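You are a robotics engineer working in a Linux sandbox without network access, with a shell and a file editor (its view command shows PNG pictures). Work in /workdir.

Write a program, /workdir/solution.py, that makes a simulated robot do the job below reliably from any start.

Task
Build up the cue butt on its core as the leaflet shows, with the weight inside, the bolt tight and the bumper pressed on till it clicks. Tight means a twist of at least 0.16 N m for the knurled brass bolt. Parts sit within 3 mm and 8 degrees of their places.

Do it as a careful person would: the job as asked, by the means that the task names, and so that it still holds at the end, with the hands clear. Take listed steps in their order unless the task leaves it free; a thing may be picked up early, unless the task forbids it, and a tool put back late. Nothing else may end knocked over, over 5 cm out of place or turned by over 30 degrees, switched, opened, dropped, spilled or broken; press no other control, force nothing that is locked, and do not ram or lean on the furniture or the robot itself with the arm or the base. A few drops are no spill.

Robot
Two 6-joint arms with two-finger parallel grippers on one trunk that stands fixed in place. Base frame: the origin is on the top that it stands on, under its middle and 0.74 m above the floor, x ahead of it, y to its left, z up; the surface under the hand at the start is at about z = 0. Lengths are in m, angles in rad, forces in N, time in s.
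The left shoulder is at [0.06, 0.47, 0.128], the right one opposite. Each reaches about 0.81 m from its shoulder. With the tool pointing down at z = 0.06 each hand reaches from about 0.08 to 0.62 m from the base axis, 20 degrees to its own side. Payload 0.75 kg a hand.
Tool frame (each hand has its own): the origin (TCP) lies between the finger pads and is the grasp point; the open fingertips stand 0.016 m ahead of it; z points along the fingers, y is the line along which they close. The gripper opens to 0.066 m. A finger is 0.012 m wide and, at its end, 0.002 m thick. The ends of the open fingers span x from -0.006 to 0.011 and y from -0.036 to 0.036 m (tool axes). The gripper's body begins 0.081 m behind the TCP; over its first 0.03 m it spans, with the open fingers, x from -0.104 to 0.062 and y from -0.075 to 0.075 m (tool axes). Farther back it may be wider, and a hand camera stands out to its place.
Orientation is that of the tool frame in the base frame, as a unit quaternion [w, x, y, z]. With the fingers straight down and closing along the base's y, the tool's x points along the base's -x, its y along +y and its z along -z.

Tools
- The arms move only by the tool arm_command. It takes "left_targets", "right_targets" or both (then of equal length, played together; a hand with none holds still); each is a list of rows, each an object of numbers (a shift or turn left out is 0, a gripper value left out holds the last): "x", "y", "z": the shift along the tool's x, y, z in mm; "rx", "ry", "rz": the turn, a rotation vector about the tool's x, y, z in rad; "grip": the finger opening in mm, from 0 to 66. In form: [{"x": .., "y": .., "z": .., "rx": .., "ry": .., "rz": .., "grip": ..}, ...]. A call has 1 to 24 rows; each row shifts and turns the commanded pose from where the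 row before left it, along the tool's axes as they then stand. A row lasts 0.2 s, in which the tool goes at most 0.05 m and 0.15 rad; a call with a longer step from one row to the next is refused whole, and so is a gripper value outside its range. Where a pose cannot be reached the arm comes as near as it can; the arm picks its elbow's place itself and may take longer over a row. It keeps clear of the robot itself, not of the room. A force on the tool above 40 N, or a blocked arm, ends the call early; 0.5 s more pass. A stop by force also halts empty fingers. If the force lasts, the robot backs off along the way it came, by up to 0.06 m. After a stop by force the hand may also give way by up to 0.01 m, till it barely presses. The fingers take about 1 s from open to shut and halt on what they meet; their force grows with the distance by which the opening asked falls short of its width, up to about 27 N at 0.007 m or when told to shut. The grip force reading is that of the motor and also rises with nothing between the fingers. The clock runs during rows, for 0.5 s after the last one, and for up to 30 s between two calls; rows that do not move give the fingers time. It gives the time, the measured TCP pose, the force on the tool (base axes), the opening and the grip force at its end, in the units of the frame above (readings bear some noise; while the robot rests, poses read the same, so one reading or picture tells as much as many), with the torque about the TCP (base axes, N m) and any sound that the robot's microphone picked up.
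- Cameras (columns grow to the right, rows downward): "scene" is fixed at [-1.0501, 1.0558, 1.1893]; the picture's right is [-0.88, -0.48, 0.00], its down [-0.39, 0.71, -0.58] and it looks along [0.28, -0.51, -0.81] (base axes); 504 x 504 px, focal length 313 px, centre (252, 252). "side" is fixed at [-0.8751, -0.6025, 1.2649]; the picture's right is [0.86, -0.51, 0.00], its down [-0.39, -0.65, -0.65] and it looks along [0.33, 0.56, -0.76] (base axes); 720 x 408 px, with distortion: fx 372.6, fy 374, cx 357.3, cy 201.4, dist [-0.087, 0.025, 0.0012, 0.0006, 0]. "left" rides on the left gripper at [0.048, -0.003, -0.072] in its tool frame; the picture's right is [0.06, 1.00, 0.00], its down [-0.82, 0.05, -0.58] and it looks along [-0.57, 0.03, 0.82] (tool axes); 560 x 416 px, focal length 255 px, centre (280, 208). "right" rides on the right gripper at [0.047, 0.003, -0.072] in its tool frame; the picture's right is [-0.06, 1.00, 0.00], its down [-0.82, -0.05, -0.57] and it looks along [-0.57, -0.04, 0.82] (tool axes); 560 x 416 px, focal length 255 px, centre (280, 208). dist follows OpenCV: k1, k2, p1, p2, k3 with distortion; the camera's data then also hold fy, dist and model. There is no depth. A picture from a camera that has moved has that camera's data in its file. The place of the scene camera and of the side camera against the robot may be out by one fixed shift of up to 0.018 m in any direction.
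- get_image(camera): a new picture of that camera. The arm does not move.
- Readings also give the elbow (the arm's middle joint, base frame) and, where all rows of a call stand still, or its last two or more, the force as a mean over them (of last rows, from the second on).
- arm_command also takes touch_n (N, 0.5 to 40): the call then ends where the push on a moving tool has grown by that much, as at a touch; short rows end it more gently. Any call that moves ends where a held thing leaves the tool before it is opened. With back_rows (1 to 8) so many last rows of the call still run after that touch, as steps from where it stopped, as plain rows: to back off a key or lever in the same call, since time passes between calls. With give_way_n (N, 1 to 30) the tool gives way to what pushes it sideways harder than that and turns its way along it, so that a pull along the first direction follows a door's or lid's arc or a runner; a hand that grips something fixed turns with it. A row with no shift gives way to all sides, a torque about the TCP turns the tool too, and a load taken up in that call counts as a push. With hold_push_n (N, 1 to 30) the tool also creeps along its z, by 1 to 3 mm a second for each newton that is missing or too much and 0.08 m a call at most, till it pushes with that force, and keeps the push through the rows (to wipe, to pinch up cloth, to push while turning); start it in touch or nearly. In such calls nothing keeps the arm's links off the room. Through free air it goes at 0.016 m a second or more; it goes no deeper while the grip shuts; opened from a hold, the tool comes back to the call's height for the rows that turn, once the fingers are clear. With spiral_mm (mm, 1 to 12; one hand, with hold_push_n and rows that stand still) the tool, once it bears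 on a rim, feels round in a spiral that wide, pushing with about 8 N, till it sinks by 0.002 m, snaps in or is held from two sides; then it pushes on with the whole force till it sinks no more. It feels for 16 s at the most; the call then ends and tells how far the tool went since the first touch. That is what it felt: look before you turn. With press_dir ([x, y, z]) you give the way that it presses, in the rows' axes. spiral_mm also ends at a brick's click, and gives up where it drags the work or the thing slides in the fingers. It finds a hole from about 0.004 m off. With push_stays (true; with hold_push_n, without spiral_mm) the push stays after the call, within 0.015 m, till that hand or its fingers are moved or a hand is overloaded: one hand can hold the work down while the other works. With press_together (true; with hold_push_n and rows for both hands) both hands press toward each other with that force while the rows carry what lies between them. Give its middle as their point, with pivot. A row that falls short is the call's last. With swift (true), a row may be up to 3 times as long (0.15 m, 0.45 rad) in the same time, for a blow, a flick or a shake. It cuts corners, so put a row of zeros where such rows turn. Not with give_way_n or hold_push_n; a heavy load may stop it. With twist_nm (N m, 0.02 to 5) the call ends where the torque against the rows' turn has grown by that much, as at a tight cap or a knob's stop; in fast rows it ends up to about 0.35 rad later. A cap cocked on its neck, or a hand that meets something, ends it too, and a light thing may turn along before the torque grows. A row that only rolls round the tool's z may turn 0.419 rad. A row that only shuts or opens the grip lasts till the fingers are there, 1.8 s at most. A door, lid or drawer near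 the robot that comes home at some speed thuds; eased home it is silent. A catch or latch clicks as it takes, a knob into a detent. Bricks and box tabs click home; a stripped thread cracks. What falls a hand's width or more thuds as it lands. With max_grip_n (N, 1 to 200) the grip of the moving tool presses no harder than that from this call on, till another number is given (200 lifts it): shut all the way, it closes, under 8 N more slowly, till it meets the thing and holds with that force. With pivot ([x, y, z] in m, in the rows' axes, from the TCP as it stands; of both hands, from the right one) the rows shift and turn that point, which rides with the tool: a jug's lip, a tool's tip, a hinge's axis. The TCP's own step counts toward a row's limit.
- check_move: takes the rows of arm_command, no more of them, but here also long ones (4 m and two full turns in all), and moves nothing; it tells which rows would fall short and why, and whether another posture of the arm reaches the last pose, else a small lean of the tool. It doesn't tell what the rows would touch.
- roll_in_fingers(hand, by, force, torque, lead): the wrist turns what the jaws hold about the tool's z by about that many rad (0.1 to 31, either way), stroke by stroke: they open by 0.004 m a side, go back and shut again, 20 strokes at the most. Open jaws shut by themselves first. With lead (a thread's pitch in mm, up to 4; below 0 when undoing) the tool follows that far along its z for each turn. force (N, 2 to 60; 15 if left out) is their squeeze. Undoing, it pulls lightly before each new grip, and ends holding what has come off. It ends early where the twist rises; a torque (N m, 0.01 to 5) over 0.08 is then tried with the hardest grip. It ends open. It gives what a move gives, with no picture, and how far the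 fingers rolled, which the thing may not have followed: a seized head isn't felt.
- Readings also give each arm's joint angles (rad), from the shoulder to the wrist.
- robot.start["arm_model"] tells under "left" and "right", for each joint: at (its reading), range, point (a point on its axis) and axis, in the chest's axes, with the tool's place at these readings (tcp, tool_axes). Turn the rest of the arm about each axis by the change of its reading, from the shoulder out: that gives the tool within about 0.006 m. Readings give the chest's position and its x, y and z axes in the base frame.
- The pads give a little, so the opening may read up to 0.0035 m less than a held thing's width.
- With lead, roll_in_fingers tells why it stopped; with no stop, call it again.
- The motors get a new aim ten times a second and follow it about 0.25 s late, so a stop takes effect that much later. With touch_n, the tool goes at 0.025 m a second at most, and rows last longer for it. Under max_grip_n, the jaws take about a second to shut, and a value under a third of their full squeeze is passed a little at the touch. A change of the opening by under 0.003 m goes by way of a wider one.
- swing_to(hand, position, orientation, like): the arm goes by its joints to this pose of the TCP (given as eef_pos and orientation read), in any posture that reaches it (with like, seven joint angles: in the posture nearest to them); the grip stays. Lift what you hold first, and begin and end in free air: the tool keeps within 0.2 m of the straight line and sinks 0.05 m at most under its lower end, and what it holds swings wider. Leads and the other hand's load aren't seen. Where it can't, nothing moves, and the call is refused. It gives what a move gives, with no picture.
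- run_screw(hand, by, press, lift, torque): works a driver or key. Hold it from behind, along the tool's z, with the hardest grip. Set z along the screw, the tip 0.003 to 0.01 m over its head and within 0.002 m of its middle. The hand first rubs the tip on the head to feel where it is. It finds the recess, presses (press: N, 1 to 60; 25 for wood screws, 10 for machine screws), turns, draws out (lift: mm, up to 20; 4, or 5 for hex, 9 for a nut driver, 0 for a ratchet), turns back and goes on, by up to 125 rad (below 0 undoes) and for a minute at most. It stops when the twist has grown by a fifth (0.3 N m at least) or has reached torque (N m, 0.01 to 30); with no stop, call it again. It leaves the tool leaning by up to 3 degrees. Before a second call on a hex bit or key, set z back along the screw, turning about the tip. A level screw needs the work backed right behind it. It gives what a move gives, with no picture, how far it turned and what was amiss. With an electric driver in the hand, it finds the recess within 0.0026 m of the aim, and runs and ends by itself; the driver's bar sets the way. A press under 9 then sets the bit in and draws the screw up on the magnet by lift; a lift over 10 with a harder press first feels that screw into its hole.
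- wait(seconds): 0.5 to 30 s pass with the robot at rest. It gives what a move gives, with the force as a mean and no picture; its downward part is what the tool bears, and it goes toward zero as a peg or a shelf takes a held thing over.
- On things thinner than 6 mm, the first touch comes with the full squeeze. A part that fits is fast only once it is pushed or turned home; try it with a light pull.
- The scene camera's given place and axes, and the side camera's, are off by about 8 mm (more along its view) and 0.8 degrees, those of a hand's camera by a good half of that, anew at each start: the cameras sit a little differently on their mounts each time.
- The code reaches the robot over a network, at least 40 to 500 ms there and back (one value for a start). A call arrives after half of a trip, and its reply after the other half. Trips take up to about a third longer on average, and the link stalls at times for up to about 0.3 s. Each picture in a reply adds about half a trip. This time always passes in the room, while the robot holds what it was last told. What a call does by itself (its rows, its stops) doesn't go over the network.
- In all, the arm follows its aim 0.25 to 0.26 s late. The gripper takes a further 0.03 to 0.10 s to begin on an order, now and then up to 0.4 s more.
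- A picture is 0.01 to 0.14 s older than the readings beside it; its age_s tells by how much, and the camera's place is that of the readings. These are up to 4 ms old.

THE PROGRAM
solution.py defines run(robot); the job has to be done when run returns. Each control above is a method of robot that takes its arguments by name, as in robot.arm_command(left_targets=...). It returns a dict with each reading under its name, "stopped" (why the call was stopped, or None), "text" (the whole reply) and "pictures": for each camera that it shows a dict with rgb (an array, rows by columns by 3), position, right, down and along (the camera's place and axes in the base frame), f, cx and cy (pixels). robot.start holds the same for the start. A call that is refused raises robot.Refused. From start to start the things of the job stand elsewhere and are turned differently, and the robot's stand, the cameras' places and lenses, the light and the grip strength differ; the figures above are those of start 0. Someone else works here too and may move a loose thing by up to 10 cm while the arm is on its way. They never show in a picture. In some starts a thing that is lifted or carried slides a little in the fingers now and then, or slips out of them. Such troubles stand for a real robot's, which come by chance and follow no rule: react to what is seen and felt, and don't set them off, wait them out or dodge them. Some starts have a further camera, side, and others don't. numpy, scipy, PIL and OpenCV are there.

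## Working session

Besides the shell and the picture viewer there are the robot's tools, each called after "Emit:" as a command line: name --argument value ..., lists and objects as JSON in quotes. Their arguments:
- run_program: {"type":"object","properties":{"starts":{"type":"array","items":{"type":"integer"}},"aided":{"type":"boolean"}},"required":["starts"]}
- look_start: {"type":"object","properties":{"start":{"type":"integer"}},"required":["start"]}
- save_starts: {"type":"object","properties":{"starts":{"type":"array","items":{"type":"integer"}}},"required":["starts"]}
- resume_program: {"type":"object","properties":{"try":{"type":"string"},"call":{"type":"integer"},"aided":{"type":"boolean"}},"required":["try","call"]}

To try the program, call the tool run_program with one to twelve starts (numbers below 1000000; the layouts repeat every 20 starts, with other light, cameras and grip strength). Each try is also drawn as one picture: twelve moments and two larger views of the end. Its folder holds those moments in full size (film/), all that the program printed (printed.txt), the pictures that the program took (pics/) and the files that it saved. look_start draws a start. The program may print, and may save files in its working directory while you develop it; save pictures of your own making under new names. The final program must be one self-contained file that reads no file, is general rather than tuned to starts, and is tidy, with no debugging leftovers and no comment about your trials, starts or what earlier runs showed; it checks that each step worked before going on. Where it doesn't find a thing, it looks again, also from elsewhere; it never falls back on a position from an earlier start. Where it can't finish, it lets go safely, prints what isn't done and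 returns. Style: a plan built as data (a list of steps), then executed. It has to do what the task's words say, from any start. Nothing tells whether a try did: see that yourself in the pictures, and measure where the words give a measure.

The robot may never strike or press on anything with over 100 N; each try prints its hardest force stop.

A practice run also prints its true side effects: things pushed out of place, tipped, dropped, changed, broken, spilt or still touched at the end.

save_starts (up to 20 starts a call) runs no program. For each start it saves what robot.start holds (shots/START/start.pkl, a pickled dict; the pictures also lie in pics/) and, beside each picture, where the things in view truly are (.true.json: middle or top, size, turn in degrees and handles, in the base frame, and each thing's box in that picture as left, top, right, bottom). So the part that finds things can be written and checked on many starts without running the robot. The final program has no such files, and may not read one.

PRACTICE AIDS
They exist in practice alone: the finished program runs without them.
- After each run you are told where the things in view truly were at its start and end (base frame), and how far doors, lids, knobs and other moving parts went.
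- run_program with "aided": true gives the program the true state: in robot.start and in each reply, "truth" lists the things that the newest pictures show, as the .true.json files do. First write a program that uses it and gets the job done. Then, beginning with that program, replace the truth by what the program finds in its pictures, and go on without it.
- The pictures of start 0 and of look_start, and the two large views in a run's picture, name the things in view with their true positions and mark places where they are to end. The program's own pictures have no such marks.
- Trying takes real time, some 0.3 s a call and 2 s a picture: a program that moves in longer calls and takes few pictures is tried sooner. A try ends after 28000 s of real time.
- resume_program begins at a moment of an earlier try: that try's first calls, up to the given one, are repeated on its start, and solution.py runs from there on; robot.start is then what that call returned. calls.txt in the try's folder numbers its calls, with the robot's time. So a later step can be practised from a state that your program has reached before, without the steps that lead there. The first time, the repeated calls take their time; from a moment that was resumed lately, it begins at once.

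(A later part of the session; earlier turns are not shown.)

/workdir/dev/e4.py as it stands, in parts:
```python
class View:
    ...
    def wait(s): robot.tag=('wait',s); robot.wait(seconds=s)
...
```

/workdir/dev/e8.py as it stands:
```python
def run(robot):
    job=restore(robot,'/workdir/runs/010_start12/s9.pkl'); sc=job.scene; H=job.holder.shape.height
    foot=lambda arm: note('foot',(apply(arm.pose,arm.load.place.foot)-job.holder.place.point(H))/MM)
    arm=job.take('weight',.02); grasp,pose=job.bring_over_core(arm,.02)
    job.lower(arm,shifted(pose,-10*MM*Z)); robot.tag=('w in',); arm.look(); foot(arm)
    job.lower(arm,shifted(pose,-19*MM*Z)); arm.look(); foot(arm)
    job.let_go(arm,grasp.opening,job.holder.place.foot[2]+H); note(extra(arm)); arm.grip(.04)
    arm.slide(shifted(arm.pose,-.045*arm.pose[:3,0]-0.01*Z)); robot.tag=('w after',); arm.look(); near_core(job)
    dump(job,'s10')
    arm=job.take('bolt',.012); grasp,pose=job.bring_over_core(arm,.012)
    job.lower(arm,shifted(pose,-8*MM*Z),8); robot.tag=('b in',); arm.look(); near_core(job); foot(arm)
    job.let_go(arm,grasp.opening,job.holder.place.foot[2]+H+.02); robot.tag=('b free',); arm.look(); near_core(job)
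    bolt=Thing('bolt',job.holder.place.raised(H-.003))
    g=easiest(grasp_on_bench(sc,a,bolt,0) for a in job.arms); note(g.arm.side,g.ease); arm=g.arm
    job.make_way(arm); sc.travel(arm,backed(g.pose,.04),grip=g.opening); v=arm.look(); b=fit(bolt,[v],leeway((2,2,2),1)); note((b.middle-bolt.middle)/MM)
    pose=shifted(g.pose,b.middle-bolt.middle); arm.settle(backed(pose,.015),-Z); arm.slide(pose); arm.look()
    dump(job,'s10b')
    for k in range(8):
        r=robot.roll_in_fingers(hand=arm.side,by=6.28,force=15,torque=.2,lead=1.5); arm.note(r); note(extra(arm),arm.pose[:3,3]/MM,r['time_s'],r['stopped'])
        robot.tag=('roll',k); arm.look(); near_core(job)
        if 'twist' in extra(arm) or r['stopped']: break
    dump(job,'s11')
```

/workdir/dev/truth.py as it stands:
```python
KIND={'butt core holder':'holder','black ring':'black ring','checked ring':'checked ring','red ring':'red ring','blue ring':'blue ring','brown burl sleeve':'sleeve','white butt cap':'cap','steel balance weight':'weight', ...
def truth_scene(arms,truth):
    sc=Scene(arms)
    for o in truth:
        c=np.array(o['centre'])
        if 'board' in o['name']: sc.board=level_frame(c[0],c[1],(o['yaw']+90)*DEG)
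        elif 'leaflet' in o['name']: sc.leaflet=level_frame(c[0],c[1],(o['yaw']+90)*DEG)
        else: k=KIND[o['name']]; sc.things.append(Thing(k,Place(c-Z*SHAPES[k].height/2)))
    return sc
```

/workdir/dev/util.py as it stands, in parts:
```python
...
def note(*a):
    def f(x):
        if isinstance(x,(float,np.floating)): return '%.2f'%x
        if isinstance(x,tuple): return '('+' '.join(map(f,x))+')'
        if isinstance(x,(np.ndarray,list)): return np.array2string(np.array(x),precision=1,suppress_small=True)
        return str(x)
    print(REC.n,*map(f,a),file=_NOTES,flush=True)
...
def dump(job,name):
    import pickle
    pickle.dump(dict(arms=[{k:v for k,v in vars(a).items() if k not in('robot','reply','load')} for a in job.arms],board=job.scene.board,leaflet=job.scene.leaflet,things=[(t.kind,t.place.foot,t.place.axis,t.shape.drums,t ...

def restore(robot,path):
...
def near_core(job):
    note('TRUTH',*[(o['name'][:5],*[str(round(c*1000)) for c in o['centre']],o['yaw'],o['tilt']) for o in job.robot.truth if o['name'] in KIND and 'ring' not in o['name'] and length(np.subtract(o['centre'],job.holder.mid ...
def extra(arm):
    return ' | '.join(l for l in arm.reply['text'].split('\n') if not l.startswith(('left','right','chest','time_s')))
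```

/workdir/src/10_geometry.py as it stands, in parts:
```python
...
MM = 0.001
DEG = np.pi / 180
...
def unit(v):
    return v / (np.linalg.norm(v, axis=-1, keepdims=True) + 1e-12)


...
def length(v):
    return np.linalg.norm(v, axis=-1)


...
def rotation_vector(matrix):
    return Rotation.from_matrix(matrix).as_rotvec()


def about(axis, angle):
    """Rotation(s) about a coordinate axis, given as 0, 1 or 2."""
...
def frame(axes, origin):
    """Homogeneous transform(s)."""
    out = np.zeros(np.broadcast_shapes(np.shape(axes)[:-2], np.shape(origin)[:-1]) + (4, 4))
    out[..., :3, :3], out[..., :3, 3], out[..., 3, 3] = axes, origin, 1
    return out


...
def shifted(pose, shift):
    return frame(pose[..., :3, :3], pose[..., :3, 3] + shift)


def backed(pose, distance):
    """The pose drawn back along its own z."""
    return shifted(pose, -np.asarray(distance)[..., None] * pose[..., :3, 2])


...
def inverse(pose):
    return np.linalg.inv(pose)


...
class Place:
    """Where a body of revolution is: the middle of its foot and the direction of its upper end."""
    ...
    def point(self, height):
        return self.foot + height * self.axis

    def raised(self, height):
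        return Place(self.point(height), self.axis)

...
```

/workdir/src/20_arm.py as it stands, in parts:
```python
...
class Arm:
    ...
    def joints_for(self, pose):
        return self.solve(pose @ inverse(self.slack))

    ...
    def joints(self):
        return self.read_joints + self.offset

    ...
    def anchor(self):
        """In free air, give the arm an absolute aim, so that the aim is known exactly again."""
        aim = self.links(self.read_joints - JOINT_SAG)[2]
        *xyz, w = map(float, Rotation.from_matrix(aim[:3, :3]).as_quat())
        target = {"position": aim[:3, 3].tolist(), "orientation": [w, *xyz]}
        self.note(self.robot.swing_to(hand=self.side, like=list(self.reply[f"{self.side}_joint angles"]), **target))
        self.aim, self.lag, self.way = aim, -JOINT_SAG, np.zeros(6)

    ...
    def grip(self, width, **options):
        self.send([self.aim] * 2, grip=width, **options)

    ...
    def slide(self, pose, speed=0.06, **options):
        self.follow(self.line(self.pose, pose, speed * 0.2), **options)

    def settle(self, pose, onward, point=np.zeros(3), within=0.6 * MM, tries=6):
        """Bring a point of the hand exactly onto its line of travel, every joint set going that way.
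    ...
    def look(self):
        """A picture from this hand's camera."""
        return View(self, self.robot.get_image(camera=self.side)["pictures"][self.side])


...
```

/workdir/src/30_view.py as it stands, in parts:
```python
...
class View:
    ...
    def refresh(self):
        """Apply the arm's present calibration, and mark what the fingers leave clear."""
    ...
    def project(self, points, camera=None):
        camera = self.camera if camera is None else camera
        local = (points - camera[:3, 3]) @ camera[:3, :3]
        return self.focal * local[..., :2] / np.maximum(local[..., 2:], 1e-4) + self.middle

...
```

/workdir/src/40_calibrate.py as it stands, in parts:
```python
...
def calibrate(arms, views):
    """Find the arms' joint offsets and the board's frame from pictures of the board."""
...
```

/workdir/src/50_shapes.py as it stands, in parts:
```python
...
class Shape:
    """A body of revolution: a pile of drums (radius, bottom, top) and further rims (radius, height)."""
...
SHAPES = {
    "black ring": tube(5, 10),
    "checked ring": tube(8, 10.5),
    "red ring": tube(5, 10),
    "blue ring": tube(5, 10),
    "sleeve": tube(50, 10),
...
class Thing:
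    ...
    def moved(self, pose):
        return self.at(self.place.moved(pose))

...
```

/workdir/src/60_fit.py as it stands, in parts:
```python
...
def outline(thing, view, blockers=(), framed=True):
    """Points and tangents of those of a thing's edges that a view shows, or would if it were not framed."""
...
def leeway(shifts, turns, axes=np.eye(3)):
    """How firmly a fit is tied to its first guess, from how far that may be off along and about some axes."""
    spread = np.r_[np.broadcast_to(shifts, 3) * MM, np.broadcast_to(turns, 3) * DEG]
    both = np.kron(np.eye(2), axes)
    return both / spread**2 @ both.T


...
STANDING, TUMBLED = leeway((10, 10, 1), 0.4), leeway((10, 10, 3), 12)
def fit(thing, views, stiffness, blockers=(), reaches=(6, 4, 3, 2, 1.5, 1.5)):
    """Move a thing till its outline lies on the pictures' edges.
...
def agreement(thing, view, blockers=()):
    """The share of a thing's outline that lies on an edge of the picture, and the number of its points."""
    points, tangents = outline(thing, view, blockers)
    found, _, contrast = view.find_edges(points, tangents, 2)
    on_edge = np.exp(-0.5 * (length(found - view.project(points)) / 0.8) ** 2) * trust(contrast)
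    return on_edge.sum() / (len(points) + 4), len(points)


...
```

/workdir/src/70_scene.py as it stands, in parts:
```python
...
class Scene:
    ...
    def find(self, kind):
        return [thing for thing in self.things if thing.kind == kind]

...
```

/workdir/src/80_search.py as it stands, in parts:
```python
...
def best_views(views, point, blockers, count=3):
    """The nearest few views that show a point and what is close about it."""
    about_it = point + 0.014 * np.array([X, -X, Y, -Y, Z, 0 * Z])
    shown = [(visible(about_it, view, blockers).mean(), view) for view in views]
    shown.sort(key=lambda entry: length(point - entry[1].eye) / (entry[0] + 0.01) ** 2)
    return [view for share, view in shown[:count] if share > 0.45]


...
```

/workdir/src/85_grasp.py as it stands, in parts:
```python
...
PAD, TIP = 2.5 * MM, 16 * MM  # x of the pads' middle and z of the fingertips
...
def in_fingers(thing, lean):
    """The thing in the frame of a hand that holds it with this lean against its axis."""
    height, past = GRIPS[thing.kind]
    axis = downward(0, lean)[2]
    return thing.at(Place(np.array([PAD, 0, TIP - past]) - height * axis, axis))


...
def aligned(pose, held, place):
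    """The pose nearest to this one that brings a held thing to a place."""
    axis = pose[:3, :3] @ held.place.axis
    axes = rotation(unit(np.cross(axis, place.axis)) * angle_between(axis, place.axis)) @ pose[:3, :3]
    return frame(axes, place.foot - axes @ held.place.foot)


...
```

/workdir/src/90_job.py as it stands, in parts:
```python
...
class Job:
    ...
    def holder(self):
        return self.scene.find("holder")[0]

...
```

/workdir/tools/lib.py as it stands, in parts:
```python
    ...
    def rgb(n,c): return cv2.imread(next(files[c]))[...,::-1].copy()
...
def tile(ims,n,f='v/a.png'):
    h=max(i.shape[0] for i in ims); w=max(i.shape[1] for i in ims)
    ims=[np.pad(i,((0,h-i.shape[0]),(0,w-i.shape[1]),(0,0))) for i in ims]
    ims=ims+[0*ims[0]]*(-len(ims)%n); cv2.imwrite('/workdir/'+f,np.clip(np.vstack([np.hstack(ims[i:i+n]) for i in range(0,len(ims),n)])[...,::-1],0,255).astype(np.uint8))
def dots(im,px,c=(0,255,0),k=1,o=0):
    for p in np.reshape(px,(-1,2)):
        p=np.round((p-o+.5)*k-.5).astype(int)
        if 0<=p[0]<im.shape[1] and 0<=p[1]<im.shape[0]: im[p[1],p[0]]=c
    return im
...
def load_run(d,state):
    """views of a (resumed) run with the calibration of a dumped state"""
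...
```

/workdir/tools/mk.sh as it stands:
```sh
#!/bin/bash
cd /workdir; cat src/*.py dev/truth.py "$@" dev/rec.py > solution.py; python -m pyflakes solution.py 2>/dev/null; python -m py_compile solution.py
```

Emit:
resume_program --try "010_start12" --call 296 --aided true

```text
start 12: the program ran to its end; ended at 793 s after 33 calls; force stops 0; side effects: none; picture: runs/013_start12/film.png
truly, at the start (base frame, m): butt core holder middle [0.253, 0.04, 0.092], turned -90.0 degrees; black ring middle [0.218, 0.155, 0.02], turned -90.0 degrees; checked ring middle [0.218, 0.218, 0.021], turned -90.0 degrees; black ring middle [0.283, 0.155, 0.02], turned -90.0 degrees; brown burl sleeve middle [0.104, 0.161, 0.025], turned 124.0 degrees; black ring middle [0.218, -0.075, 0.02], turned -90.0 degrees; checked ring middle [0.218, -0.138, 0.021], turned -90.0 degrees; black ring middle [0.283, -0.075, 0.02], turned -90.0 degrees; red ring middle [0.283, 0.218, 0.02], turned -90.0 degrees; white butt cap middle [0.102, -0.249, 0.01], turned 9.0 degrees; steel balance weight middle [0.388, 0.167, 0.02], turned 176.0 degrees; knurled brass bolt middle [0.356, -0.151, 0.022], turned 5.0 degrees; rubber bumper middle [0.268, -0.278, 0.009], turned -102.0 degrees; cue butt board middle [0.268, 0.04, 0.013], turned -90.0 degrees; cue butt leaflet middle [0.539, -0.052, 0.133], turned -92.0 degrees; blue ring middle [0.238, 0.281, 0.02], turned -90.0 degrees
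truly, at the end (base frame, m): butt core holder middle [0.253, 0.039, 0.092], turned -90.0 degrees; brown burl sleeve middle [0.253, 0.039, 0.108], turned -59.0 degrees; white butt cap middle [0.253, 0.039, 0.165], turned -172.0 degrees; steel balance weight middle [0.253, 0.04, 0.139], turned -169.0 degrees; knurled brass bolt middle [0.356, -0.151, 0.022], turned 5.0 degrees; rubber bumper middle [0.268, -0.278, 0.009], turned -102.0 degrees; cue butt board middle [0.268, 0.04, 0.013], turned -90.0 degrees; blue ring middle [0.238, 0.281, 0.02], turned -90.0 degrees; cue butt leaflet middle [0.539, -0.052, 0.133], turned -92.0 degrees
Traceback (most recent call last):
  File "solution.py", line 1482, in run
    try: _run(REC)
         ~~~~^^^^^
  File "solution.py", line 1444, in run
    dump(job,'s10')
    ~~~~^^^^^^^^^^^
  File "solution.py", line 1421, in dump
    pickle.dump(dict(arms=[{k:v for k,v in vars(a).items() if k not in('robot','reply','load')} for a in job.arms],board=job.scene.board,leaflet=job.scene.leaflet,things=[(t.kind,t.place.foot,t.place.axis,t.shape.drums,t.shape.rims) for t in job.scene.things],stack=[p.kind for p in job.stack],n=REC.n),open(name+'.pkl','wb'))
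    ~~~~~~~~~~~^^^^^^^^^^^^^^^^^^^^^^^^^^^^^^^^^^^^^^^^^^^^^^^^^^^^^^^^^^^^^^^^^^^^^^^^^^^^^^^^^^^^^^^^^^^^^^^^^^^^^^^^^^^^^^^^^^^^^^^^^^^^^^^^^^^^^^^^^^^^^^^^^^^^^^^^^^^^^^^^^^^^^^^^^^^^^^^^^^^^^^^^^^^^^^^^^^^^^^^^^^^^^^^^^^^^^^^^^^^^^^^^^^^^^^^^^^^^^^^^^^^^^^^^^^^^^^^^^^^^^^^^^^^^^^^^^^^^^^^^^^^^^^^^^^^^^^^^^^^^^^^^^^^^^^^
_pickle.PicklingError: Can't pickle <class '<run_path>.Thing'>: import of module '<run_path>' failed

wall 154 cpu 3 calls 33 sim 792.4
```

```bash
cd /workdir; cut -c1-330 runs/013_start12/notes.txt
```

```text
0 weight left 2.00 [ 0.  0. -1.]
5 pick weight [2.  0.  0.2] (0.69 40)
7 pick weight [ 1.9  0.  -0.3] (0.66 49)
8 at [1.9 0.5 1.2]
10 shut [1.8 0.  2.3] 9.00 23.70
12 load [-0.1 -0.1 17.6] [-0.8 -0.1 -0.1] [  0.7  -0.4 -57.3] (0.51 32) 9.00
14 load [-0.1 -0.2 17.5] [-0.7 -0.2 -0.2] [  1.   -0.6 -57.3] (0.44 32) 9.00
16 load [-0.1 -0.3 17.4] [-0.8 -0.3 -0.3] [  1.   -0.6 -57.3] (0.53 31) 9.00
16 holder [ 1.6  0.4 -0.7] [ 0.1  0.2 -1.1] (0.65 60) (0.65 60)
23 load [-0.  -0.2 17.4] [-0.7 -0.2 -0.3] [  1.1  -0.6 -57.3] (0.54 32) 9.00
23 over [0.  0.  4.1]
24 lowered [0.4 0.1 2.1] [  5.8 -10.9   3. ]
25 foot [ 0.5  0.2 -8. ]
26 lowered [0.3 0.1 1.8] [  6.  -11.1   3.4]
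27 foot [  0.5   0.2 -17.3]
29 released 
30 
33 TRUTH (butt  253 39 92 -90.00 0) (brown 253 39 108 -59.00 0) (white 253 39 165 -172.00 0) (steel 253 40 139 -169.00 0)
```

```bash
cd /workdir; sed -i "s/not in('robot','reply','load')/not in('robot','reply','load','gripped')/" dev/util.py; tail -3 runs/013_start12/calls.txt; tools/mk.sh dev/util.py dev/e8.py
```

```text
327 789.6 s arm_command
328 792.4 s arm_command
329 792.8 s get_image
```

Emit:
resume_program --try "010_start12" --call 296 --aided true

```text
start 12: the program ran to its end; ended at 967 s after 72 calls; force stops 0; side effects: bs cap is still touched; bs bolt is still touched; picture: runs/014_start12/film.png
truly, at the start (base frame, m): butt core holder middle [0.253, 0.04, 0.092], turned -90.0 degrees; black ring middle [0.218, 0.155, 0.02], turned -90.0 degrees; checked ring middle [0.218, 0.218, 0.021], turned -90.0 degrees; black ring middle [0.283, 0.155, 0.02], turned -90.0 degrees; brown burl sleeve middle [0.104, 0.161, 0.025], turned 124.0 degrees; black ring middle [0.218, -0.075, 0.02], turned -90.0 degrees; checked ring middle [0.218, -0.138, 0.021], turned -90.0 degrees; black ring middle [0.283, -0.075, 0.02], turned -90.0 degrees; red ring middle [0.283, 0.218, 0.02], turned -90.0 degrees; white butt cap middle [0.102, -0.249, 0.01], turned 9.0 degrees; steel balance weight middle [0.388, 0.167, 0.02], turned 176.0 degrees; knurled brass bolt middle [0.356, -0.151, 0.022], turned 5.0 degrees; rubber bumper middle [0.268, -0.278, 0.009], turned -102.0 degrees; cue butt board middle [0.268, 0.04, 0.013], turned -90.0 degrees; cue butt leaflet middle [0.539, -0.052, 0.133], turned -92.0 degrees; blue ring middle [0.238, 0.281, 0.02], turned -90.0 degrees
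truly, at the end (base frame, m): butt core holder middle [0.251, 0.04, 0.092], turned -91.0 degrees; checked ring middle [0.251, 0.04, 0.074], turned 81.0 degrees; black ring middle [0.251, 0.04, 0.067], turned -99.0 degrees; brown burl sleeve middle [0.251, 0.04, 0.108], turned -60.0 degrees; black ring middle [0.251, 0.04, 0.135], turned -174.0 degrees; checked ring middle [0.251, 0.04, 0.142], turned 73.0 degrees; black ring middle [0.251, 0.04, 0.148], turned -57.0 degrees; red ring middle [0.251, 0.04, 0.153], turned -81.0 degrees; white butt cap middle [0.251, 0.04, 0.166], turned -179.0 degrees; steel balance weight middle [0.251, 0.04, 0.139], turned -170.0 degrees; knurled brass bolt middle [0.251, 0.04, 0.183], turned -94.0 degrees; rubber bumper middle [0.268, -0.278, 0.009], turned -102.0 degrees; cue butt board middle [0.268, 0.04, 0.013], turned -90.0 degrees; blue ring middle [0.238, 0.281, 0.02], turned -90.0 degrees; cue butt leaflet middle [0.539, -0.052, 0.133], turned -92.0 degrees
wall 263 cpu 5 calls 72 sim 965.8
```

```bash
cd /workdir; cut -c1-330 runs/014_start12/notes.txt | tail -n +14
```

```text
25 lowered [0.6 0.3 0.6] [  6.3 -11.6   3.4]
26 foot [  0.6   0.5 -18.5]
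28 released 
29 
32 TRUTH (butt  253 39 92 -90.00 0) (brown 253 39 108 -59.00 0) (white 253 39 165 -173.00 0) (steel 253 40 139 -160.00 0)
32 bolt right 1.60 [-0.3  0.  -0.9]
36 pick bolt [-0.1 -1.3 -0.5] (0.79 90)
39 pick bolt [-0.4 -1.2 -0.6] (0.75 105)
40 at [0.3 0.6 0.4]
42 shut [-0.7  0.7  2.3] 22.40 32.40
44 load [ 5.9 -0.8 15.4] [-0.  -0.8  0.3] [-20.   -0.3 -53.7] (0.75 89) 22.40
47 load [ 6.  -0.7 15.2] [ 0.1 -0.7  0. ] [-20.1  -0.1 -53.6] (0.82 87) 22.40
49 load [ 6.  -0.6 15.1] [ 0.1 -0.6  0. ] [-20.1  -0.  -53.6] (0.83 86) 22.40
49 holder [-1.  -0.9  0.7] [-0.1 -0.  -1.1] (0.41 62) (0.48 60)
54 load [ 6.  -0.6 15.2] [ 0.1 -0.6  0.1] [-20.3  -0.1 -53.6] (0.80 88) 22.40
54 over [0.1 0.2 3. ]
55 lowered [0.6 0.1 4.4] [ 2.9 12.   4.6]
56 TRUTH (butt  253 39 92 -90.00 0) (brown 253 39 108 -59.00 0) (white 253 39 165 -173.00 0) (steel 253 40 139 -160.00 0) (knurl 256 41 188 -152.00 1)
56 foot [ 0.5  0.4 -3.7]
58 released 
60 TRUTH (butt  253 39 92 -90.00 0) (brown 253 39 108 -59.00 0) (white 253 40 165 -172.00 0) (steel 253 39 139 -169.00 0) (knurl 253 39 184 -153.00 0)
60 left 1.00
64 [-0.4  0.3 -2.7]
69 fingers rolled: 4.573 | strokes: 4 [243.3  40.6 192.9] 955.40 None
70 TRUTH (butt  251 40 92 -91.00 0) (brown 252 39 108 -60.00 0) (white 252 40 165 -173.00 0) (steel 252 40 139 -170.00 0) (knurl 251 40 183 -93.00 0)
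71 fingers rolled: 0.0 | strokes: 0 | stopped: the jaws are shut, and hold nothing [247.1  42.3 192.8] 965.80 the jaws are shut, and hold nothing
72 TRUTH (butt  251 40 92 -91.00 0) (brown 251 40 108 -60.00 0) (white 251 40 166 -179.00 2) (steel 251 40 139 -170.00 0) (knurl 251 40 183 -94.00 0)
```

```bash
cd /workdir; cat > tools/t16.py <<'E'
from lib import *
arms,views,sc=load_run('014_start12','010_start12/s9'); h=sc.find('holder')[0]; h.shape=Shape(np.vstack([SHAPES['holder'].drums,h.shape.drums[4:]]),SHAPES['holder'].rims); ims=[]
V=[v for v in views if v.n in(47,49,54,56,60,64,68)]
cap=Thing('cap',h.place.raised(.147))
for v in V:
    b=Thing('bolt',Place(np.array([6.,-.6,15.2])*MM-.013*unit(np.array([-20.3,0,-53.6])),unit(np.array([-20.3,0,-53.6])))).moved(v.hand)
    if v.n>56: b=fit(Thing('bolt',h.place.raised(.162)),[v],leeway(3,1))
    f=fit(h,[v],leeway((5,5,3),.3),[b]); c=fit(cap,[v],leeway((5,5,5),.3),[b])
    print(v.n,v.arm.side,'holder',(f.middle-h.middle)/MM,round(agreement(f,v,[b])[0],2),'cap',(c.middle-cap.middle)/MM,round(agreement(c,v,[b])[0],2),'bolt foot',(b.place.foot-h.place.point(.165))/MM,[ (o['name'][:4],o['centre']) for o in v.truth if 'bolt' in o['name'] or 'cap' in o['name']])
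    im=v.rgb.copy(); im=cv2.resize(im[20:240,190:380],None,fx=2,fy=2,interpolation=cv2.INTER_CUBIC)
    dots(im,v.project(outline(f,v,[b])[0]),(255,0,255),2,np.array([190,20])); dots(im,v.project(outline(b,v)[0]),(0,255,0),2,np.array([190,20])); ims.append(im)
tile(ims[:6],3)
E
python tools/t16.py
```

```text
47 right holder [-0.07 -0.5  -0.66] 0.49 cap [-1.25 -2.35 -0.53] 0.71 bolt foot [ 10.56 -13.78  12.45] [('whit', [0.253, 0.039, 0.165]), ('knur', [0.264, 0.027, 0.201])]
49 right holder [ 0.82 -0.67 -3.01] 0.46 cap [-1.56 -2.17 -0.66] 0.65 bolt foot [ 0.74 14.77 19.12] [('whit', [0.253, 0.039, 0.165]), ('knur', [0.255, 0.056, 0.208])]
54 right holder [ 0.28 -0.89 -0.73] 0.52 cap [-1.46 -2.33 -0.22] 0.66 bolt foot [ 1.5  -0.65  5.49] [('whit', [0.253, 0.039, 0.165]), ('knur', [0.255, 0.041, 0.194])]
56 right holder [ 0.08 -0.72 -0.66] 0.48 cap [-2.21 -2.42  0.44] 0.6 bolt foot [ 1.57 -0.34 -1.39] [('whit', [0.253, 0.039, 0.165]), ('knur', [0.256, 0.041, 0.188])]
60 right holder [-1.57 -1.63  4.08] 0.42 cap [-2.06 -1.79 -0.73] 0.73 bolt foot [ 0.43 -0.95 -7.97] [('whit', [0.253, 0.04, 0.165]), ('knur', [0.253, 0.039, 0.184])]
64 left holder [ 0.66  0.27 -0.29] 0.72 cap [ 0.74 -0.02 -0.11] 0.82 bolt foot [ 1.   -0.31 -3.67] [('whit', [0.253, 0.04, 0.165]), ('knur', [0.253, 0.039, 0.184])]
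68 left holder [ 0.76 -0.25 -0.21] 0.66 cap [ 0.93 -0.5  -0.59] 0.83 bolt foot [ 0.55 -1.12 -3.46] [('whit', [0.253, 0.04, 0.165]), ('knur', [0.253, 0.039, 0.184])]
```

View /workdir/v/a.png

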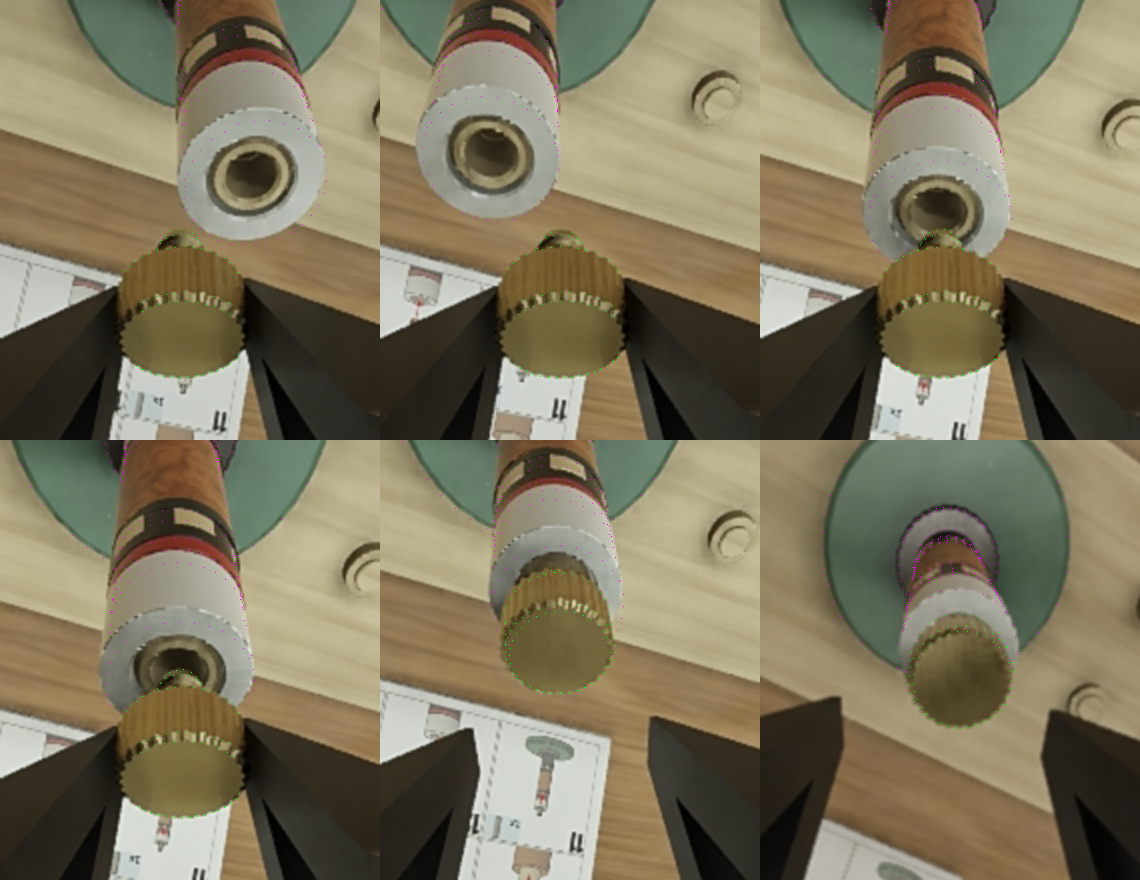

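```bash
cd /workdir; cat > tools/t17.py <<'E'
from lib import *
np.set_printoptions(precision=1)
for s in (12,2,6):
    arms,views,sc=load_run(f'010_start{s}',f'010_start{s}/s0'); S=[v for v in views if v.tag[0]=='' and v.n>0]
    def test(name):
        for v in views: v.refresh()
        h=fit(Thing('holder',sc.find('holder')[0].place),best_views(S,sc.find('holder')[0].middle,[],6),STANDING)
        for a in arms:
            E=[]
            for v in views:
                if v.arm is a and v.tag[0] in('core','after'):
                    f=fit(h,[v],leeway(4,1.5)); E.append(np.r_[(f.place.point(.165)-h.place.point(.165))/MM,f.place.axis[:2]/DEG,agreement(f,v)[0]])
            if E: E=np.array(E); print(s,name,a.side,len(E),'mean',E.mean(0),'sd',E.std(0),'off',a.offset/DEG,np.r_[a.slack[:3,3]/MM,rotation_vector(a.slack[:3,:3])/DEG])
    test('old'); t=time.time(); B=calibrate(arms,S); print(round(time.time()-t)); test('new')
E
python tools/t17.py
```

```text
12 old left 21 mean [0.5 0.2 0.2 0.  0.2 0.6] sd [0.4 0.5 0.4 0.1 0.1 0.1] off [-0.9 -0.   0.2  3.4  1.6 -0.8] [-0.2 -1.6 -0.7 -0.2  0.1 -0. ]
12 old right 6 mean [-0.5 -0.6  0.  -0.1  0.3  0.6] sd [0.2 0.2 0.2 0.1 0.1 0. ] off [ 0.7 -0.  -0.2 -1.2  1.  -2. ] [ 0.9  0.4  2.3 -0.4  0.2 -0.1]
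6
12 new left 21 mean [ 0.5  0.2  0.  -0.   0.1  0.6] sd [0.4 0.6 0.5 0.1 0.2 0.1] off [-0.9  0.   0.1  3.4  1.6 -0.8] [-0.3 -1.7 -1.  -0.2  0.1 -0. ]
12 new right 6 mean [-0.4 -0.6  0.3 -0.1  0.3  0.6] sd [0.3 0.3 0.3 0.1 0.1 0. ] off [ 0.7  0.  -0.3 -1.2  1.1 -2. ] [ 0.4  0.4  2.  -0.4  0.3 -0.1]
2 old left 21 mean [ 0.4 -0.5 -0.2  0.3  0.2  0.7] sd [0.2 0.3 0.4 0.  0.1 0.1] off [-0.9  0.1  0.2  2.8  1.1  1.3] [ 0.1 -0.5  0.1  0.1 -0.1  0. ]
2 old right 3 mean [-0.4  0.5  0.3  0.1  0.2  0.7] sd [0.1 0.  0.2 0.  0.  0. ] off [-1.5 -0.3 -0.3  4.3  1.9 -2. ] [ 1.9 -1.3  0.7 -0.1 -0.2 -0.1]
7
2 new left 21 mean [ 0.4 -0.5 -0.1  0.3  0.1  0.7] sd [0.3 0.2 0.4 0.  0.1 0.1] off [-0.9  0.1  0.2  2.7  1.1  1.3] [-0.2 -0.6 -0.1  0.1 -0.1  0. ]
2 new right 3 mean [-0.4  0.5  0.3  0.2  0.2  0.7] sd [0.6 0.2 0.2 0.2 0.  0.1] off [-1.5 -0.3 -0.3  4.3  1.9 -2. ] [ 1.8 -1.2  0.6 -0.1 -0.2 -0.1]
6 old left 24 mean [ 0.1  0.3 -0.5 -0.   0.2  0.7] sd [0.3 0.3 0.2 0.1 0.1 0.1] off [ 0.2 -0.1  0.3  1.4  1.6 -1.6] [-0.7 -0.7 -0.6  0.2  0.  -0. ]
6 old right 3 mean [ 1.2  0.3 -2.   0.1  0.6  0.4] sd [0.6 0.2 1.7 0.1 0.1 0. ] off [ 0.6  0.1 -0.2 -0.2 -1.   1.3] [ 0.7 -0.5 -1.7 -0.2 -0.1  0. ]
7
6 new left 24 mean [ 0.2  0.5 -0.5  0.   0.2  0.7] sd [0.4 0.3 0.2 0.1 0.1 0.1] off [ 0.3 -0.1  0.2  1.3  1.7 -1.6] [-0.9 -0.7 -0.8  0.2  0.1 -0. ]
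6 new right 3 mean [ 1.2 -0.1 -1.8  0.   0.5  0.4] sd [0.4 0.4 1.3 0.1 0.  0. ] off [ 0.5  0.1 -0.2 -0.2 -1.   1.3] [ 0.3 -0.3 -2.  -0.2  0.   0. ]
```

```bash
cd /workdir; sed -n '361,366p' runs/014_start12/calls.txt; cat > dev/e10.py <<'E'
def run(robot):
    job=restore(robot,'/workdir/runs/014_start12/s10b.pkl'); sc=job.scene; H=job.holder.shape.height; arm=job.arms[0]
    bolt=Thing('bolt',job.holder.place.raised(H-.003)); held=in_fingers(bolt,0); held=held.moved(frame(np.eye(3),-PAD*X))
    def spun(pose,q6):
        q=arm.joints_for(pose); return pose@frame(about(2,q6-arm.offset[5]*0-q[5]),0*Z)
    def roll(to,lead=0,**o):
        q=arm.joints; n=int(abs(to-q[5])/.3)+1; rows=[dict(rz=float((to-q[5])/n)) for _ in range(n)]
        r=robot.arm_command(**{arm.side+'_targets':rows},**o); arm.note(r)
        arm.aim=arm.aim@frame(about(2,(to-q[5]) if not r['stopped'] else arm.joints[5]-q[5]),0*Z)
        note('roll',round(arm.joints[5],3),'tq',r[arm.side+'_torque'][2],'F',r[arm.side+'_ft_force'],arm.pose[:3,3]/MM,r['time_s'],extra(arm)); return r['stopped']
    arm.slide(shifted(arm.pose,.02*Z)); roll(-2.6); stops=0
    for k in range(14):
        robot.tag=('stroke',k); v=arm.look(); bolt=fit(bolt,[v],leeway((2,2,2),.5)); near_core(job)
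        pose=aligned(arm.pose,held,Place(bolt.place.foot)); off=(inverse(arm.pose)@pose)[:3,3]
        note('bolt',(bolt.place.foot-job.holder.place.point(H))/MM,agreement(bolt,v),'off',off/MM)
        if length(off[:2])>1.5*MM or abs(off[2])>3*MM:
            if off[2]<.01: arm.slide(backed(arm.pose,.015))
            arm.settle(backed(pose,.015),-Z); arm.slide(pose); note('in',(inverse(arm.pose)@pose)[:3,3]/MM)
        arm.grip(.016); arm.grip(.016); note('shut',arm.width/MM,(inverse(arm.pose)@pose)[:3,3]/MM)
        if roll(2.6,twist_nm=.12+.06*stops):
            stops+=1; r=robot.wait(seconds=.5); note('tq',r[arm.side+'_torque'][2]); arm.look(); near_core(job)
        arm.grip(.036); arm.grip(.036); roll(-2.6)
        if stops>=4: break
    arm.slide(shifted(arm.pose,.04*Z)); arm.look(); near_core(job); arm.anchor(); dump(job,'s11')
E
tools/mk.sh dev/util.py dev/e10.py
```

```text
361 873.8 s arm_command
362 876.3 s arm_command
363 878.6 s arm_command
364 879.0 s get_image
365 955.4 s roll_in_fingers
366 955.8 s get_image
```

Emit:
resume_program --try "014_start12" --call 363 --aided true

```text
start 12: the program ran to its end; ended at 1162 s after 130 calls; force stops 0; side effects: none; picture: runs/015_start12/film.png
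truly, at the start (base frame, m): butt core holder middle [0.253, 0.04, 0.092], turned -90.0 degrees; black ring middle [0.218, 0.155, 0.02], turned -90.0 degrees; checked ring middle [0.218, 0.218, 0.021], turned -90.0 degrees; black ring middle [0.283, 0.155, 0.02], turned -90.0 degrees; brown burl sleeve middle [0.104, 0.161, 0.025], turned 124.0 degrees; black ring middle [0.218, -0.075, 0.02], turned -90.0 degrees; checked ring middle [0.218, -0.138, 0.021], turned -90.0 degrees; black ring middle [0.283, -0.075, 0.02], turned -90.0 degrees; red ring middle [0.283, 0.218, 0.02], turned -90.0 degrees; white butt cap middle [0.102, -0.249, 0.01], turned 9.0 degrees; steel balance weight middle [0.388, 0.167, 0.02], turned 176.0 degrees; knurled brass bolt middle [0.356, -0.151, 0.022], turned 5.0 degrees; rubber bumper middle [0.268, -0.278, 0.009], turned -102.0 degrees; cue butt board middle [0.268, 0.04, 0.013], turned -90.0 degrees; cue butt leaflet middle [0.539, -0.052, 0.133], turned -92.0 degrees; blue ring middle [0.238, 0.281, 0.02], turned -90.0 degrees
truly, at the end (base frame, m): butt core holder middle [0.25, 0.046, 0.092], turned -123.0 degrees; checked ring middle [0.25, 0.046, 0.074], turned 49.0 degrees; black ring middle [0.25, 0.046, 0.067], turned -131.0 degrees; brown burl sleeve middle [0.25, 0.046, 0.108], turned -97.0 degrees; black ring middle [0.25, 0.047, 0.135], turned 147.0 degrees; checked ring middle [0.25, 0.046, 0.142], turned 27.0 degrees; black ring middle [0.25, 0.046, 0.148], turned -123.0 degrees; red ring middle [0.25, 0.046, 0.153], turned 175.0 degrees; white butt cap middle [0.25, 0.046, 0.166], turned 85.0 degrees; steel balance weight middle [0.25, 0.046, 0.139], turned 158.0 degrees; knurled brass bolt middle [0.25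, 0.046, 0.175], turned 113.0 degrees; rubber bumper middle [0.268, -0.278, 0.009], turned -102.0 degrees; cue butt board middle [0.267, 0.041, 0.013], turned -90.0 degrees; blue ring middle [0.238, 0.282, 0.02], turned -90.0 degrees; cue butt leaflet middle [0.539, -0.052, 0.133], turned -92.0 degrees
wall 548 cpu 2 calls 130 sim 1162.1
```

```bash
cd /workdir; sed -e 's/(brown[^)]*)//; s/(steel[^)]*)//; s/the force on the tool changed by as much as was asked/FORCE/; s/the commanded pose/CP/' runs/015_start12/notes.txt | cut -c1-200
```

```text
2 roll -2.59 tq -0.09 F [-4.7  9.8 -5.3] [252.   45.1 225.1] 882.80 
3 TRUTH (butt  253 39 92 -90.00 0)  (white 253 40 165 -172.00 0)  (knurl 253 39 184 -153.00 0)
3 bolt [ 0.1  0.8 -5. ] (0.61 102) off [ 2.9  2.  21.7]
7 in [-0.  -0.9  2.1]
9 shut 22.20 [0.  0.5 2.1]
10 roll 2.59 tq 0.09 F [ 3.3 -5.4  1. ] [248.8  44.7 204.6] 902.40 
13 roll -2.58 tq -0.07 F [ 0.4 -1.5 -0.5] [248.   44.3 205.8] 909.90 
14 TRUTH (butt  253 40 92 -90.00 0)  (white 253 40 165 -171.00 0)  (knurl 253 40 182 -90.00 0)
14 bolt [-0.1  1.5 -7.3] (0.69 116) off [ 1.1 -1.3  4.6]
19 in [ 0.4 -0.1  1.2]
21 shut 22.30 [0.3 0.5 0.6]
22 roll 2.59 tq 0.12 F [ 2.2 -3.6 -0.2] [248.4  45.1 200.4] 932.50 
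25 roll -2.59 tq -0.06 F [ 3.1 -6.1  0.9] [248.2  44.3 201.6] 939.90 
26 TRUTH (butt  253 40 92 -90.00 0)  (white 253 40 165 -171.00 0)  (knurl 253 40 181 -25.00 0)
26 bolt [-0.4  1.8 -8.6] (0.66 121) off [ 0.9 -0.7  1.7]
28 shut 22.10 [0.8 0.7 2.1]
29 roll 2.59 tq 0.14 F [-1.9  4.3 -4.3] [247.2  45.5 200.8] 949.40 
32 roll -2.58 tq -0.03 F [ 1. -3.  0.] [248.3  45.  202.5] 957.00 
33 TRUTH (butt  252 40 92 -90.00 0)  (white 252 40 165 -171.00 0)  (knurl 252 40 180 37.00 0)
33 bolt [-0.7  1.8 -9.9] (0.68 120) off [ 1.6 -0.4  3.9]
37 in [-0.5 -0.5  1.5]
39 shut 22.40 [-0.2  0.5  1.1]
40 roll 2.59 tq 0.14 F [ 1.2 -1.6  2. ] [248.4  44.8 198.7] 977.30 
43 roll -2.59 tq -0.05 F [-1.6  4.9 -1.7] [246.7  43.6 197.5] 984.70 
44 TRUTH (butt  252 40 92 -90.00 0)  (white 252 40 165 -171.00 0)  (knurl 252 40 179 102.00 0)
44 bolt [ -0.8   2.1 -11.4] (0.69 122) off [-0.3 -1.6  0.3]
48 in [-0.9 -0.5  1.1]
50 shut 22.60 [-0.3  0.4  1. ]
51 roll 2.59 tq 0.11 F [ 3.  -4.4 -0.4] [248.1  45.2 197. ] 1003.90 
54 roll -2.59 tq -0.11 F [ 2.6 -3.6  0.2] [246.3  44.2 197.7] 1011.40 
55 TRUTH (butt  252 41 92 -90.00 0)  (white 252 41 165 -171.00 0)  (knurl 252 41 178 166.00 0)
55 bolt [ -1.1   2.4 -12.7] (0.68 121) off [ 0.1 -1.8  1.9]
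59 in [ 0.5 -0.2  0.7]
61 shut 22.60 [0.6 0.6 0.6]
62 roll 2.60 tq 0.10 F [ 3.9 -8.9 -0.6] [247.4  45.8 195.6] 1030.50 
65 roll -2.58 tq -0.09 F [ 4.7 -9.9  2.1] [247.6  44.8 196.5] 1037.90 
66 TRUTH (butt  252 41 92 -90.00 0)  (white 252 41 166 -171.00 0)  (knurl 252 41 176 -133.00 0)
66 bolt [ -1.1   2.8 -14. ] (0.67 121) off [ 0.4 -0.5  2. ]
68 shut 22.50 [0.4 0.5 1.8]
69 roll 2.58 tq 0.13 F [ 3.4 -8.4 -0.4] [247.5  46.1 195.5] 1047.90 
72 roll -2.58 tq -0.09 F [ 3.2 -3.8  0.9] [247.2  45.9 196.9] 1055.40 
73 TRUTH (butt  251 41 92 -90.00 0)  (white 251 41 166 -171.00 0)  (knurl 251 41 175 -69.00 0)
73 bolt [ -1.5   3.4 -15.1] (0.70 120) off [ 0.9 -0.6  3.5]
77 in [ 0.5 -0.7  0. ]
79 shut 22.50 [1.6 1.  0.3]
80 roll 0.42 tq -0.31 F [-1.   2.4 -0.5] [241.1  46.  193.4] 1074.70 stopped in row 11 (left hand): the torque grew by the amount asked; CP is now the measured one
81 tq -0.20
82 TRUTH (butt  247 45 92 -111.00 0)  (white 247 45 166 97.00 0)  (knurl 247 45 175 125.00 0)
85 roll -2.59 tq -0.05 F [ 0.3 -0.6 -0.3] [246.2  46.3 193.2] 1082.80 
86 TRUTH (butt  247 45 92 -111.00 0)  (white 247 45 166 97.00 0)  (knurl 247 45 175 125.00 0)
86 bolt [ -2.1   3.4 -14.5] (0.22 123) off [ 1.3 -1.1 -0.8]
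92 in [ 0.6 -0.6  0.3]
94 shut 22.40 [ 0.  -3.4  0.3]
95 roll -2.21 tq -0.20 F [ 1.  -2.5  0.2] [242.   40.9 194.5] 1103.70 stopped in row 3 (left hand): the torque grew by the amount asked; CP is now the measured one
96 tq -0.20
97 TRUTH (butt  250 46 92 -123.00 0)  (white 250 46 166 85.00 0)  (knurl 250 46 175 113.00 0)
100 roll -2.59 tq -0.09 F [ 2.1 -1.5  0.1] [242.1  42.4 194.3] 1110.20 
101 TRUTH (butt  250 46 92 -123.00 0)  (white 250 46 166 85.00 0)  (knurl 250 46 175 113.00 0)
101 bolt [ -2.4   3.1 -13.2] (0.27 114) off [-2.9 -4.3 -1.1]
106 in [-0.1 -0.2  2.7]
108 shut 22.40 [ 0.  -0.2  2.3]
109 roll -1.89 tq -0.06 F [ 0.3 -0.1  0.4] [237.4  40.2 197.5] 1128.50 stopped in row 3 (left hand): the held thing left the tool; CP is now the measured one
110 tq -0.08
111 TRUTH (butt  250 46 92 -123.00 0)  (white 250 46 166 85.00 0)  (knurl 250 46 175 113.00 0)
114 roll -2.59 tq -0.10 F [ 0.5 -3.6  1.3] [237.4  40.2 198. ] 1135.30 
115 TRUTH (butt  250 46 92 -123.00 0)  (white 250 46 166 85.00 0)  (knurl 250 46 175 113.00 0)
115 bolt [-2.6  1.6 -9. ] (0.35 88) off [-4.3 -8.5 -1.6]
119 in [-0.6 -1.8  0.8]
121 shut 20.90 [-0.5 -0.5 -0.4]
122 roll -1.94 tq -0.04 F [0.6 0.9 0.9] [238.2  40.4 199.2] 1150.80 stopped in row 4 (left hand): the held thing left the tool; CP is now the measured one
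123 tq -0.09
124 TRUTH (butt  250 46 92 -123.00 0)  (white 250 46 166 85.00 0)  (knurl 250 46 175 113.00 0)
127 roll -2.60 tq -0.09 F [ 1.8 -4.2  1.4] [240.1  40.1 199. ] 1157.50 
129 TRUTH (butt  250 46 92 -123.00 0)  (white 250 46 166 85.00 0)  (knurl 250 46 175 113.00 0)
```

```bash
cd /workdir; sed -n '441,443p' runs/015_start12/calls.txt; cat > dev/e11.py <<'E'
def run(robot):
    job=restore(robot,'/workdir/runs/014_start12/s10b.pkl'); arm=job.arms[0]
    def go(rows,look=False,**o):
        r=robot.arm_command(left_targets=rows,**o); arm.note(r); s=''
        if look:
            arm.look(); s=[(o['name'][:4],*[round(c*1000) for c in o['centre']],int(o['yaw'])) for o in robot.truth if o['name'][:4] in('butt','knur')]
        note('q6 %.3f'%arm.joints[5],'tq',r['left_torque'][2],'F',r['left_ft_force'],arm.pose[:3,3]/MM,extra(arm)[:60],*s)
    go([dict(rz=.2)]*4,True)
    for k in range(14): go([dict(rz=.05)]*3+[{}]*2,k%2)
    go([dict(z=2)]*4+[{}]*2,True)
    for k in range(3): go([dict(rz=.04)]*3+[{}]*2,True)
    go([{}]*10,True,hold_push_n=20)
    for k in range(8): go([dict(rz=.04)]*3+[{}]*2,True,hold_push_n=20,push_stays=True)
E
tools/mk.sh dev/util.py dev/e11.py
```

```text
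441 1068.1 s arm_command
442 1069.5 s arm_command
443 1074.7 s arm_command
```

Emit:
resume_program --try "015_start12" --call 442 --aided true

```text
start 12: the program ran to its end; ended at 1140 s after 49 calls; force stops 0; side effects: bs cap is still touched; bs bolt is still touched; picture: runs/016_start12/film.png
truly, at the start (base frame, m): butt core holder middle [0.253, 0.04, 0.092], turned -90.0 degrees; black ring middle [0.218, 0.155, 0.02], turned -90.0 degrees; checked ring middle [0.218, 0.218, 0.021], turned -90.0 degrees; black ring middle [0.283, 0.155, 0.02], turned -90.0 degrees; brown burl sleeve middle [0.104, 0.161, 0.025], turned 124.0 degrees; black ring middle [0.218, -0.075, 0.02], turned -90.0 degrees; checked ring middle [0.218, -0.138, 0.021], turned -90.0 degrees; black ring middle [0.283, -0.075, 0.02], turned -90.0 degrees; red ring middle [0.283, 0.218, 0.02], turned -90.0 degrees; white butt cap middle [0.102, -0.249, 0.01], turned 9.0 degrees; steel balance weight middle [0.388, 0.167, 0.02], turned 176.0 degrees; knurled brass bolt middle [0.356, -0.151, 0.022], turned 5.0 degrees; rubber bumper middle [0.268, -0.278, 0.009], turned -102.0 degrees; cue butt board middle [0.268, 0.04, 0.013], turned -90.0 degrees; cue butt leaflet middle [0.539, -0.052, 0.133], turned -92.0 degrees; blue ring middle [0.238, 0.281, 0.02], turned -90.0 degrees
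truly, at the end (base frame, m): butt core holder middle [0.246, 0.044, 0.092], turned -102.0 degrees; black ring middle [0.246, 0.044, 0.08], turned -72.0 degrees; checked ring middle [0.246, 0.044, 0.074], turned 70.0 degrees; brown burl sleeve middle [0.246, 0.043, 0.108], turned -73.0 degrees; black ring middle [0.246, 0.043, 0.135], turned 167.0 degrees; checked ring middle [0.246, 0.044, 0.141], turned 47.0 degrees; black ring middle [0.247, 0.044, 0.148], turned -98.0 degrees; red ring middle [0.247, 0.044, 0.153], turned -144.0 degrees; white butt cap middle [0.247, 0.044, 0.165], turned 110.0 degrees; knurled brass bolt middle [0.246, 0.044, 0.174], turned 120.0 degrees; rubber bumper middle [0.268, -0.278, 0.009], turned -102.0 degrees; cue butt board middle [0.268, 0.04, 0.013], turned -90.0 degrees; blue ring middle [0.239, 0.281, 0.02], turned -90.0 degrees; cue butt leaflet middle [0.539, -0.052, 0.133], turned -92.0 degrees
wall 262 cpu 1 calls 49 sim 1139.0
```

```bash
cd /workdir; cut -c1-200 runs/016_start12/notes.txt
```

```text
2 q6 -1.786 tq 0.15 F [ 4.2 -9.  -0.8] [249.1  45.2 193.5]  (butt 251 42 92 -90) (knur 251 42 175 -113)
3 q6 -1.627 tq 0.09 F [ 3.8 -8.  -0.3] [248.8  44.9 193.4] 
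5 q6 -1.479 tq 0.15 F [-0.4  1.1 -2.1] [248.2  45.2 193.7]  (butt 250 42 92 -91) (knur 250 42 175 -131)
6 q6 -1.334 tq 0.16 F [ 0.7  3.  -2.1] [247.8  44.4 193.7] 
8 q6 -1.181 tq 0.14 F [ 3.6 -6.7  0.6] [247.   44.1 193.7]  (butt 250 42 92 -91) (knur 249 42 175 -148)
9 q6 -1.033 tq 0.14 F [-0.9  0.9 -0.3] [243.6  44.1 193.5] 
11 q6 -0.882 tq 0.21 F [ 0.  -4.   0.2] [243.   44.1 193.5]  (butt 246 43 92 -96) (knur 246 43 175 -165)
12 q6 -0.734 tq 0.30 F [-0.2 -1.3  0.2] [242.   44.1 193.4] 
14 q6 -0.589 tq 0.32 F [ 1.6 -4.3  0. ] [242.   44.  193.5]  (butt 245 43 92 -96) (knur 245 43 175 -173)
15 q6 -0.440 tq 0.29 F [ 0.5 -3.3 -0.1] [241.4  44.1 193.6] 
17 q6 -0.289 tq 0.27 F [ 2.4 -9.5  0.3] [240.7  44.1 193.7]  (butt 244 44 92 -98) (knur 244 44 175 -177)
18 q6 -0.143 tq 0.33 F [-1.2  0.1  0. ] [240.3  43.9 193.8] 
20 q6 0.010 tq 0.32 F [-0.5 -3.7 -0.5] [239.5  45.  193.5]  (butt 244 46 92 -101) (knur 244 46 175 179)
21 q6 0.168 tq 0.28 F [ 0.3 -3.3 -0.5] [238.9  44.6 193.5] 
23 q6 0.309 tq 0.39 F [ 0.3 -4.  -1.2] [238.4  44.4 193.6]  (butt 244 47 92 -101) (knur 244 47 175 178)
25 q6 0.315 tq 0.20 F [ 2.4 -7.   9.3] [238.4  44.4 193.6]  (butt 244 46 92 -101) (knur 244 46 175 178)
27 q6 0.430 tq 0.36 F [-1.8  1.   1.3] [237.5  44.3 193.6]  (butt 244 46 92 -101) (knur 244 46 175 177)
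29 q6 0.550 tq 0.28 F [-0.8 -2.4  3.6] [237.1  44.1 193.7]  (butt 244 46 92 -101) (knur 244 46 175 177)
31 q6 0.667 tq 0.35 F [-1.3 -2.9  3.8] [236.3  44.1 193.7]  (butt 244 47 92 -101) (knur 244 47 175 176)
33 q6 0.677 tq 0.06 F [-2.2  2.6 23.7] [236.1  44.1 193.3]  (butt 244 46 92 -101) (knur 244 46 175 176)
35 q6 0.799 tq 0.10 F [-2.4  1.8 23.2] [235.7  44.4 193.1]  (butt 244 46 92 -101) (knur 244 46 175 169)
37 q6 0.919 tq 0.17 F [-6.   9.  19.9] [235.1  44.7 192.8]  (butt 245 46 92 -101) (knur 245 46 175 162)
39 q6 1.034 tq 0.12 F [-6.2  9.6 20.7] [234.7  45.  192.7]  (butt 245 46 92 -101) (knur 245 45 175 155)
41 q6 1.157 tq 0.17 F [-3.4  4.2 28.6] [234.6  45.1 192.9]  (butt 245 45 92 -101) (knur 245 45 174 148)
43 q6 1.273 tq 0.16 F [-5.5  9.3 25.7] [234.3  45.5 192.8]  (butt 245 45 92 -101) (knur 245 45 174 141)
45 q6 1.394 tq 0.22 F [-8.1 12.5 20.2] [234.2  46.1 192.3]  (butt 246 45 92 -102) (knur 245 45 174 134)
47 q6 1.518 tq 0.19 F [-4.5  6.  24.8] [234.2  46.4 192.3]  (butt 246 44 92 -102) (knur 246 44 174 127)
49 q6 1.634 tq 0.20 F [-5.1  7.1 25.8] [234.2  47.  192.5]  (butt 246 44 92 -102) (knur 246 44 174 120)
```

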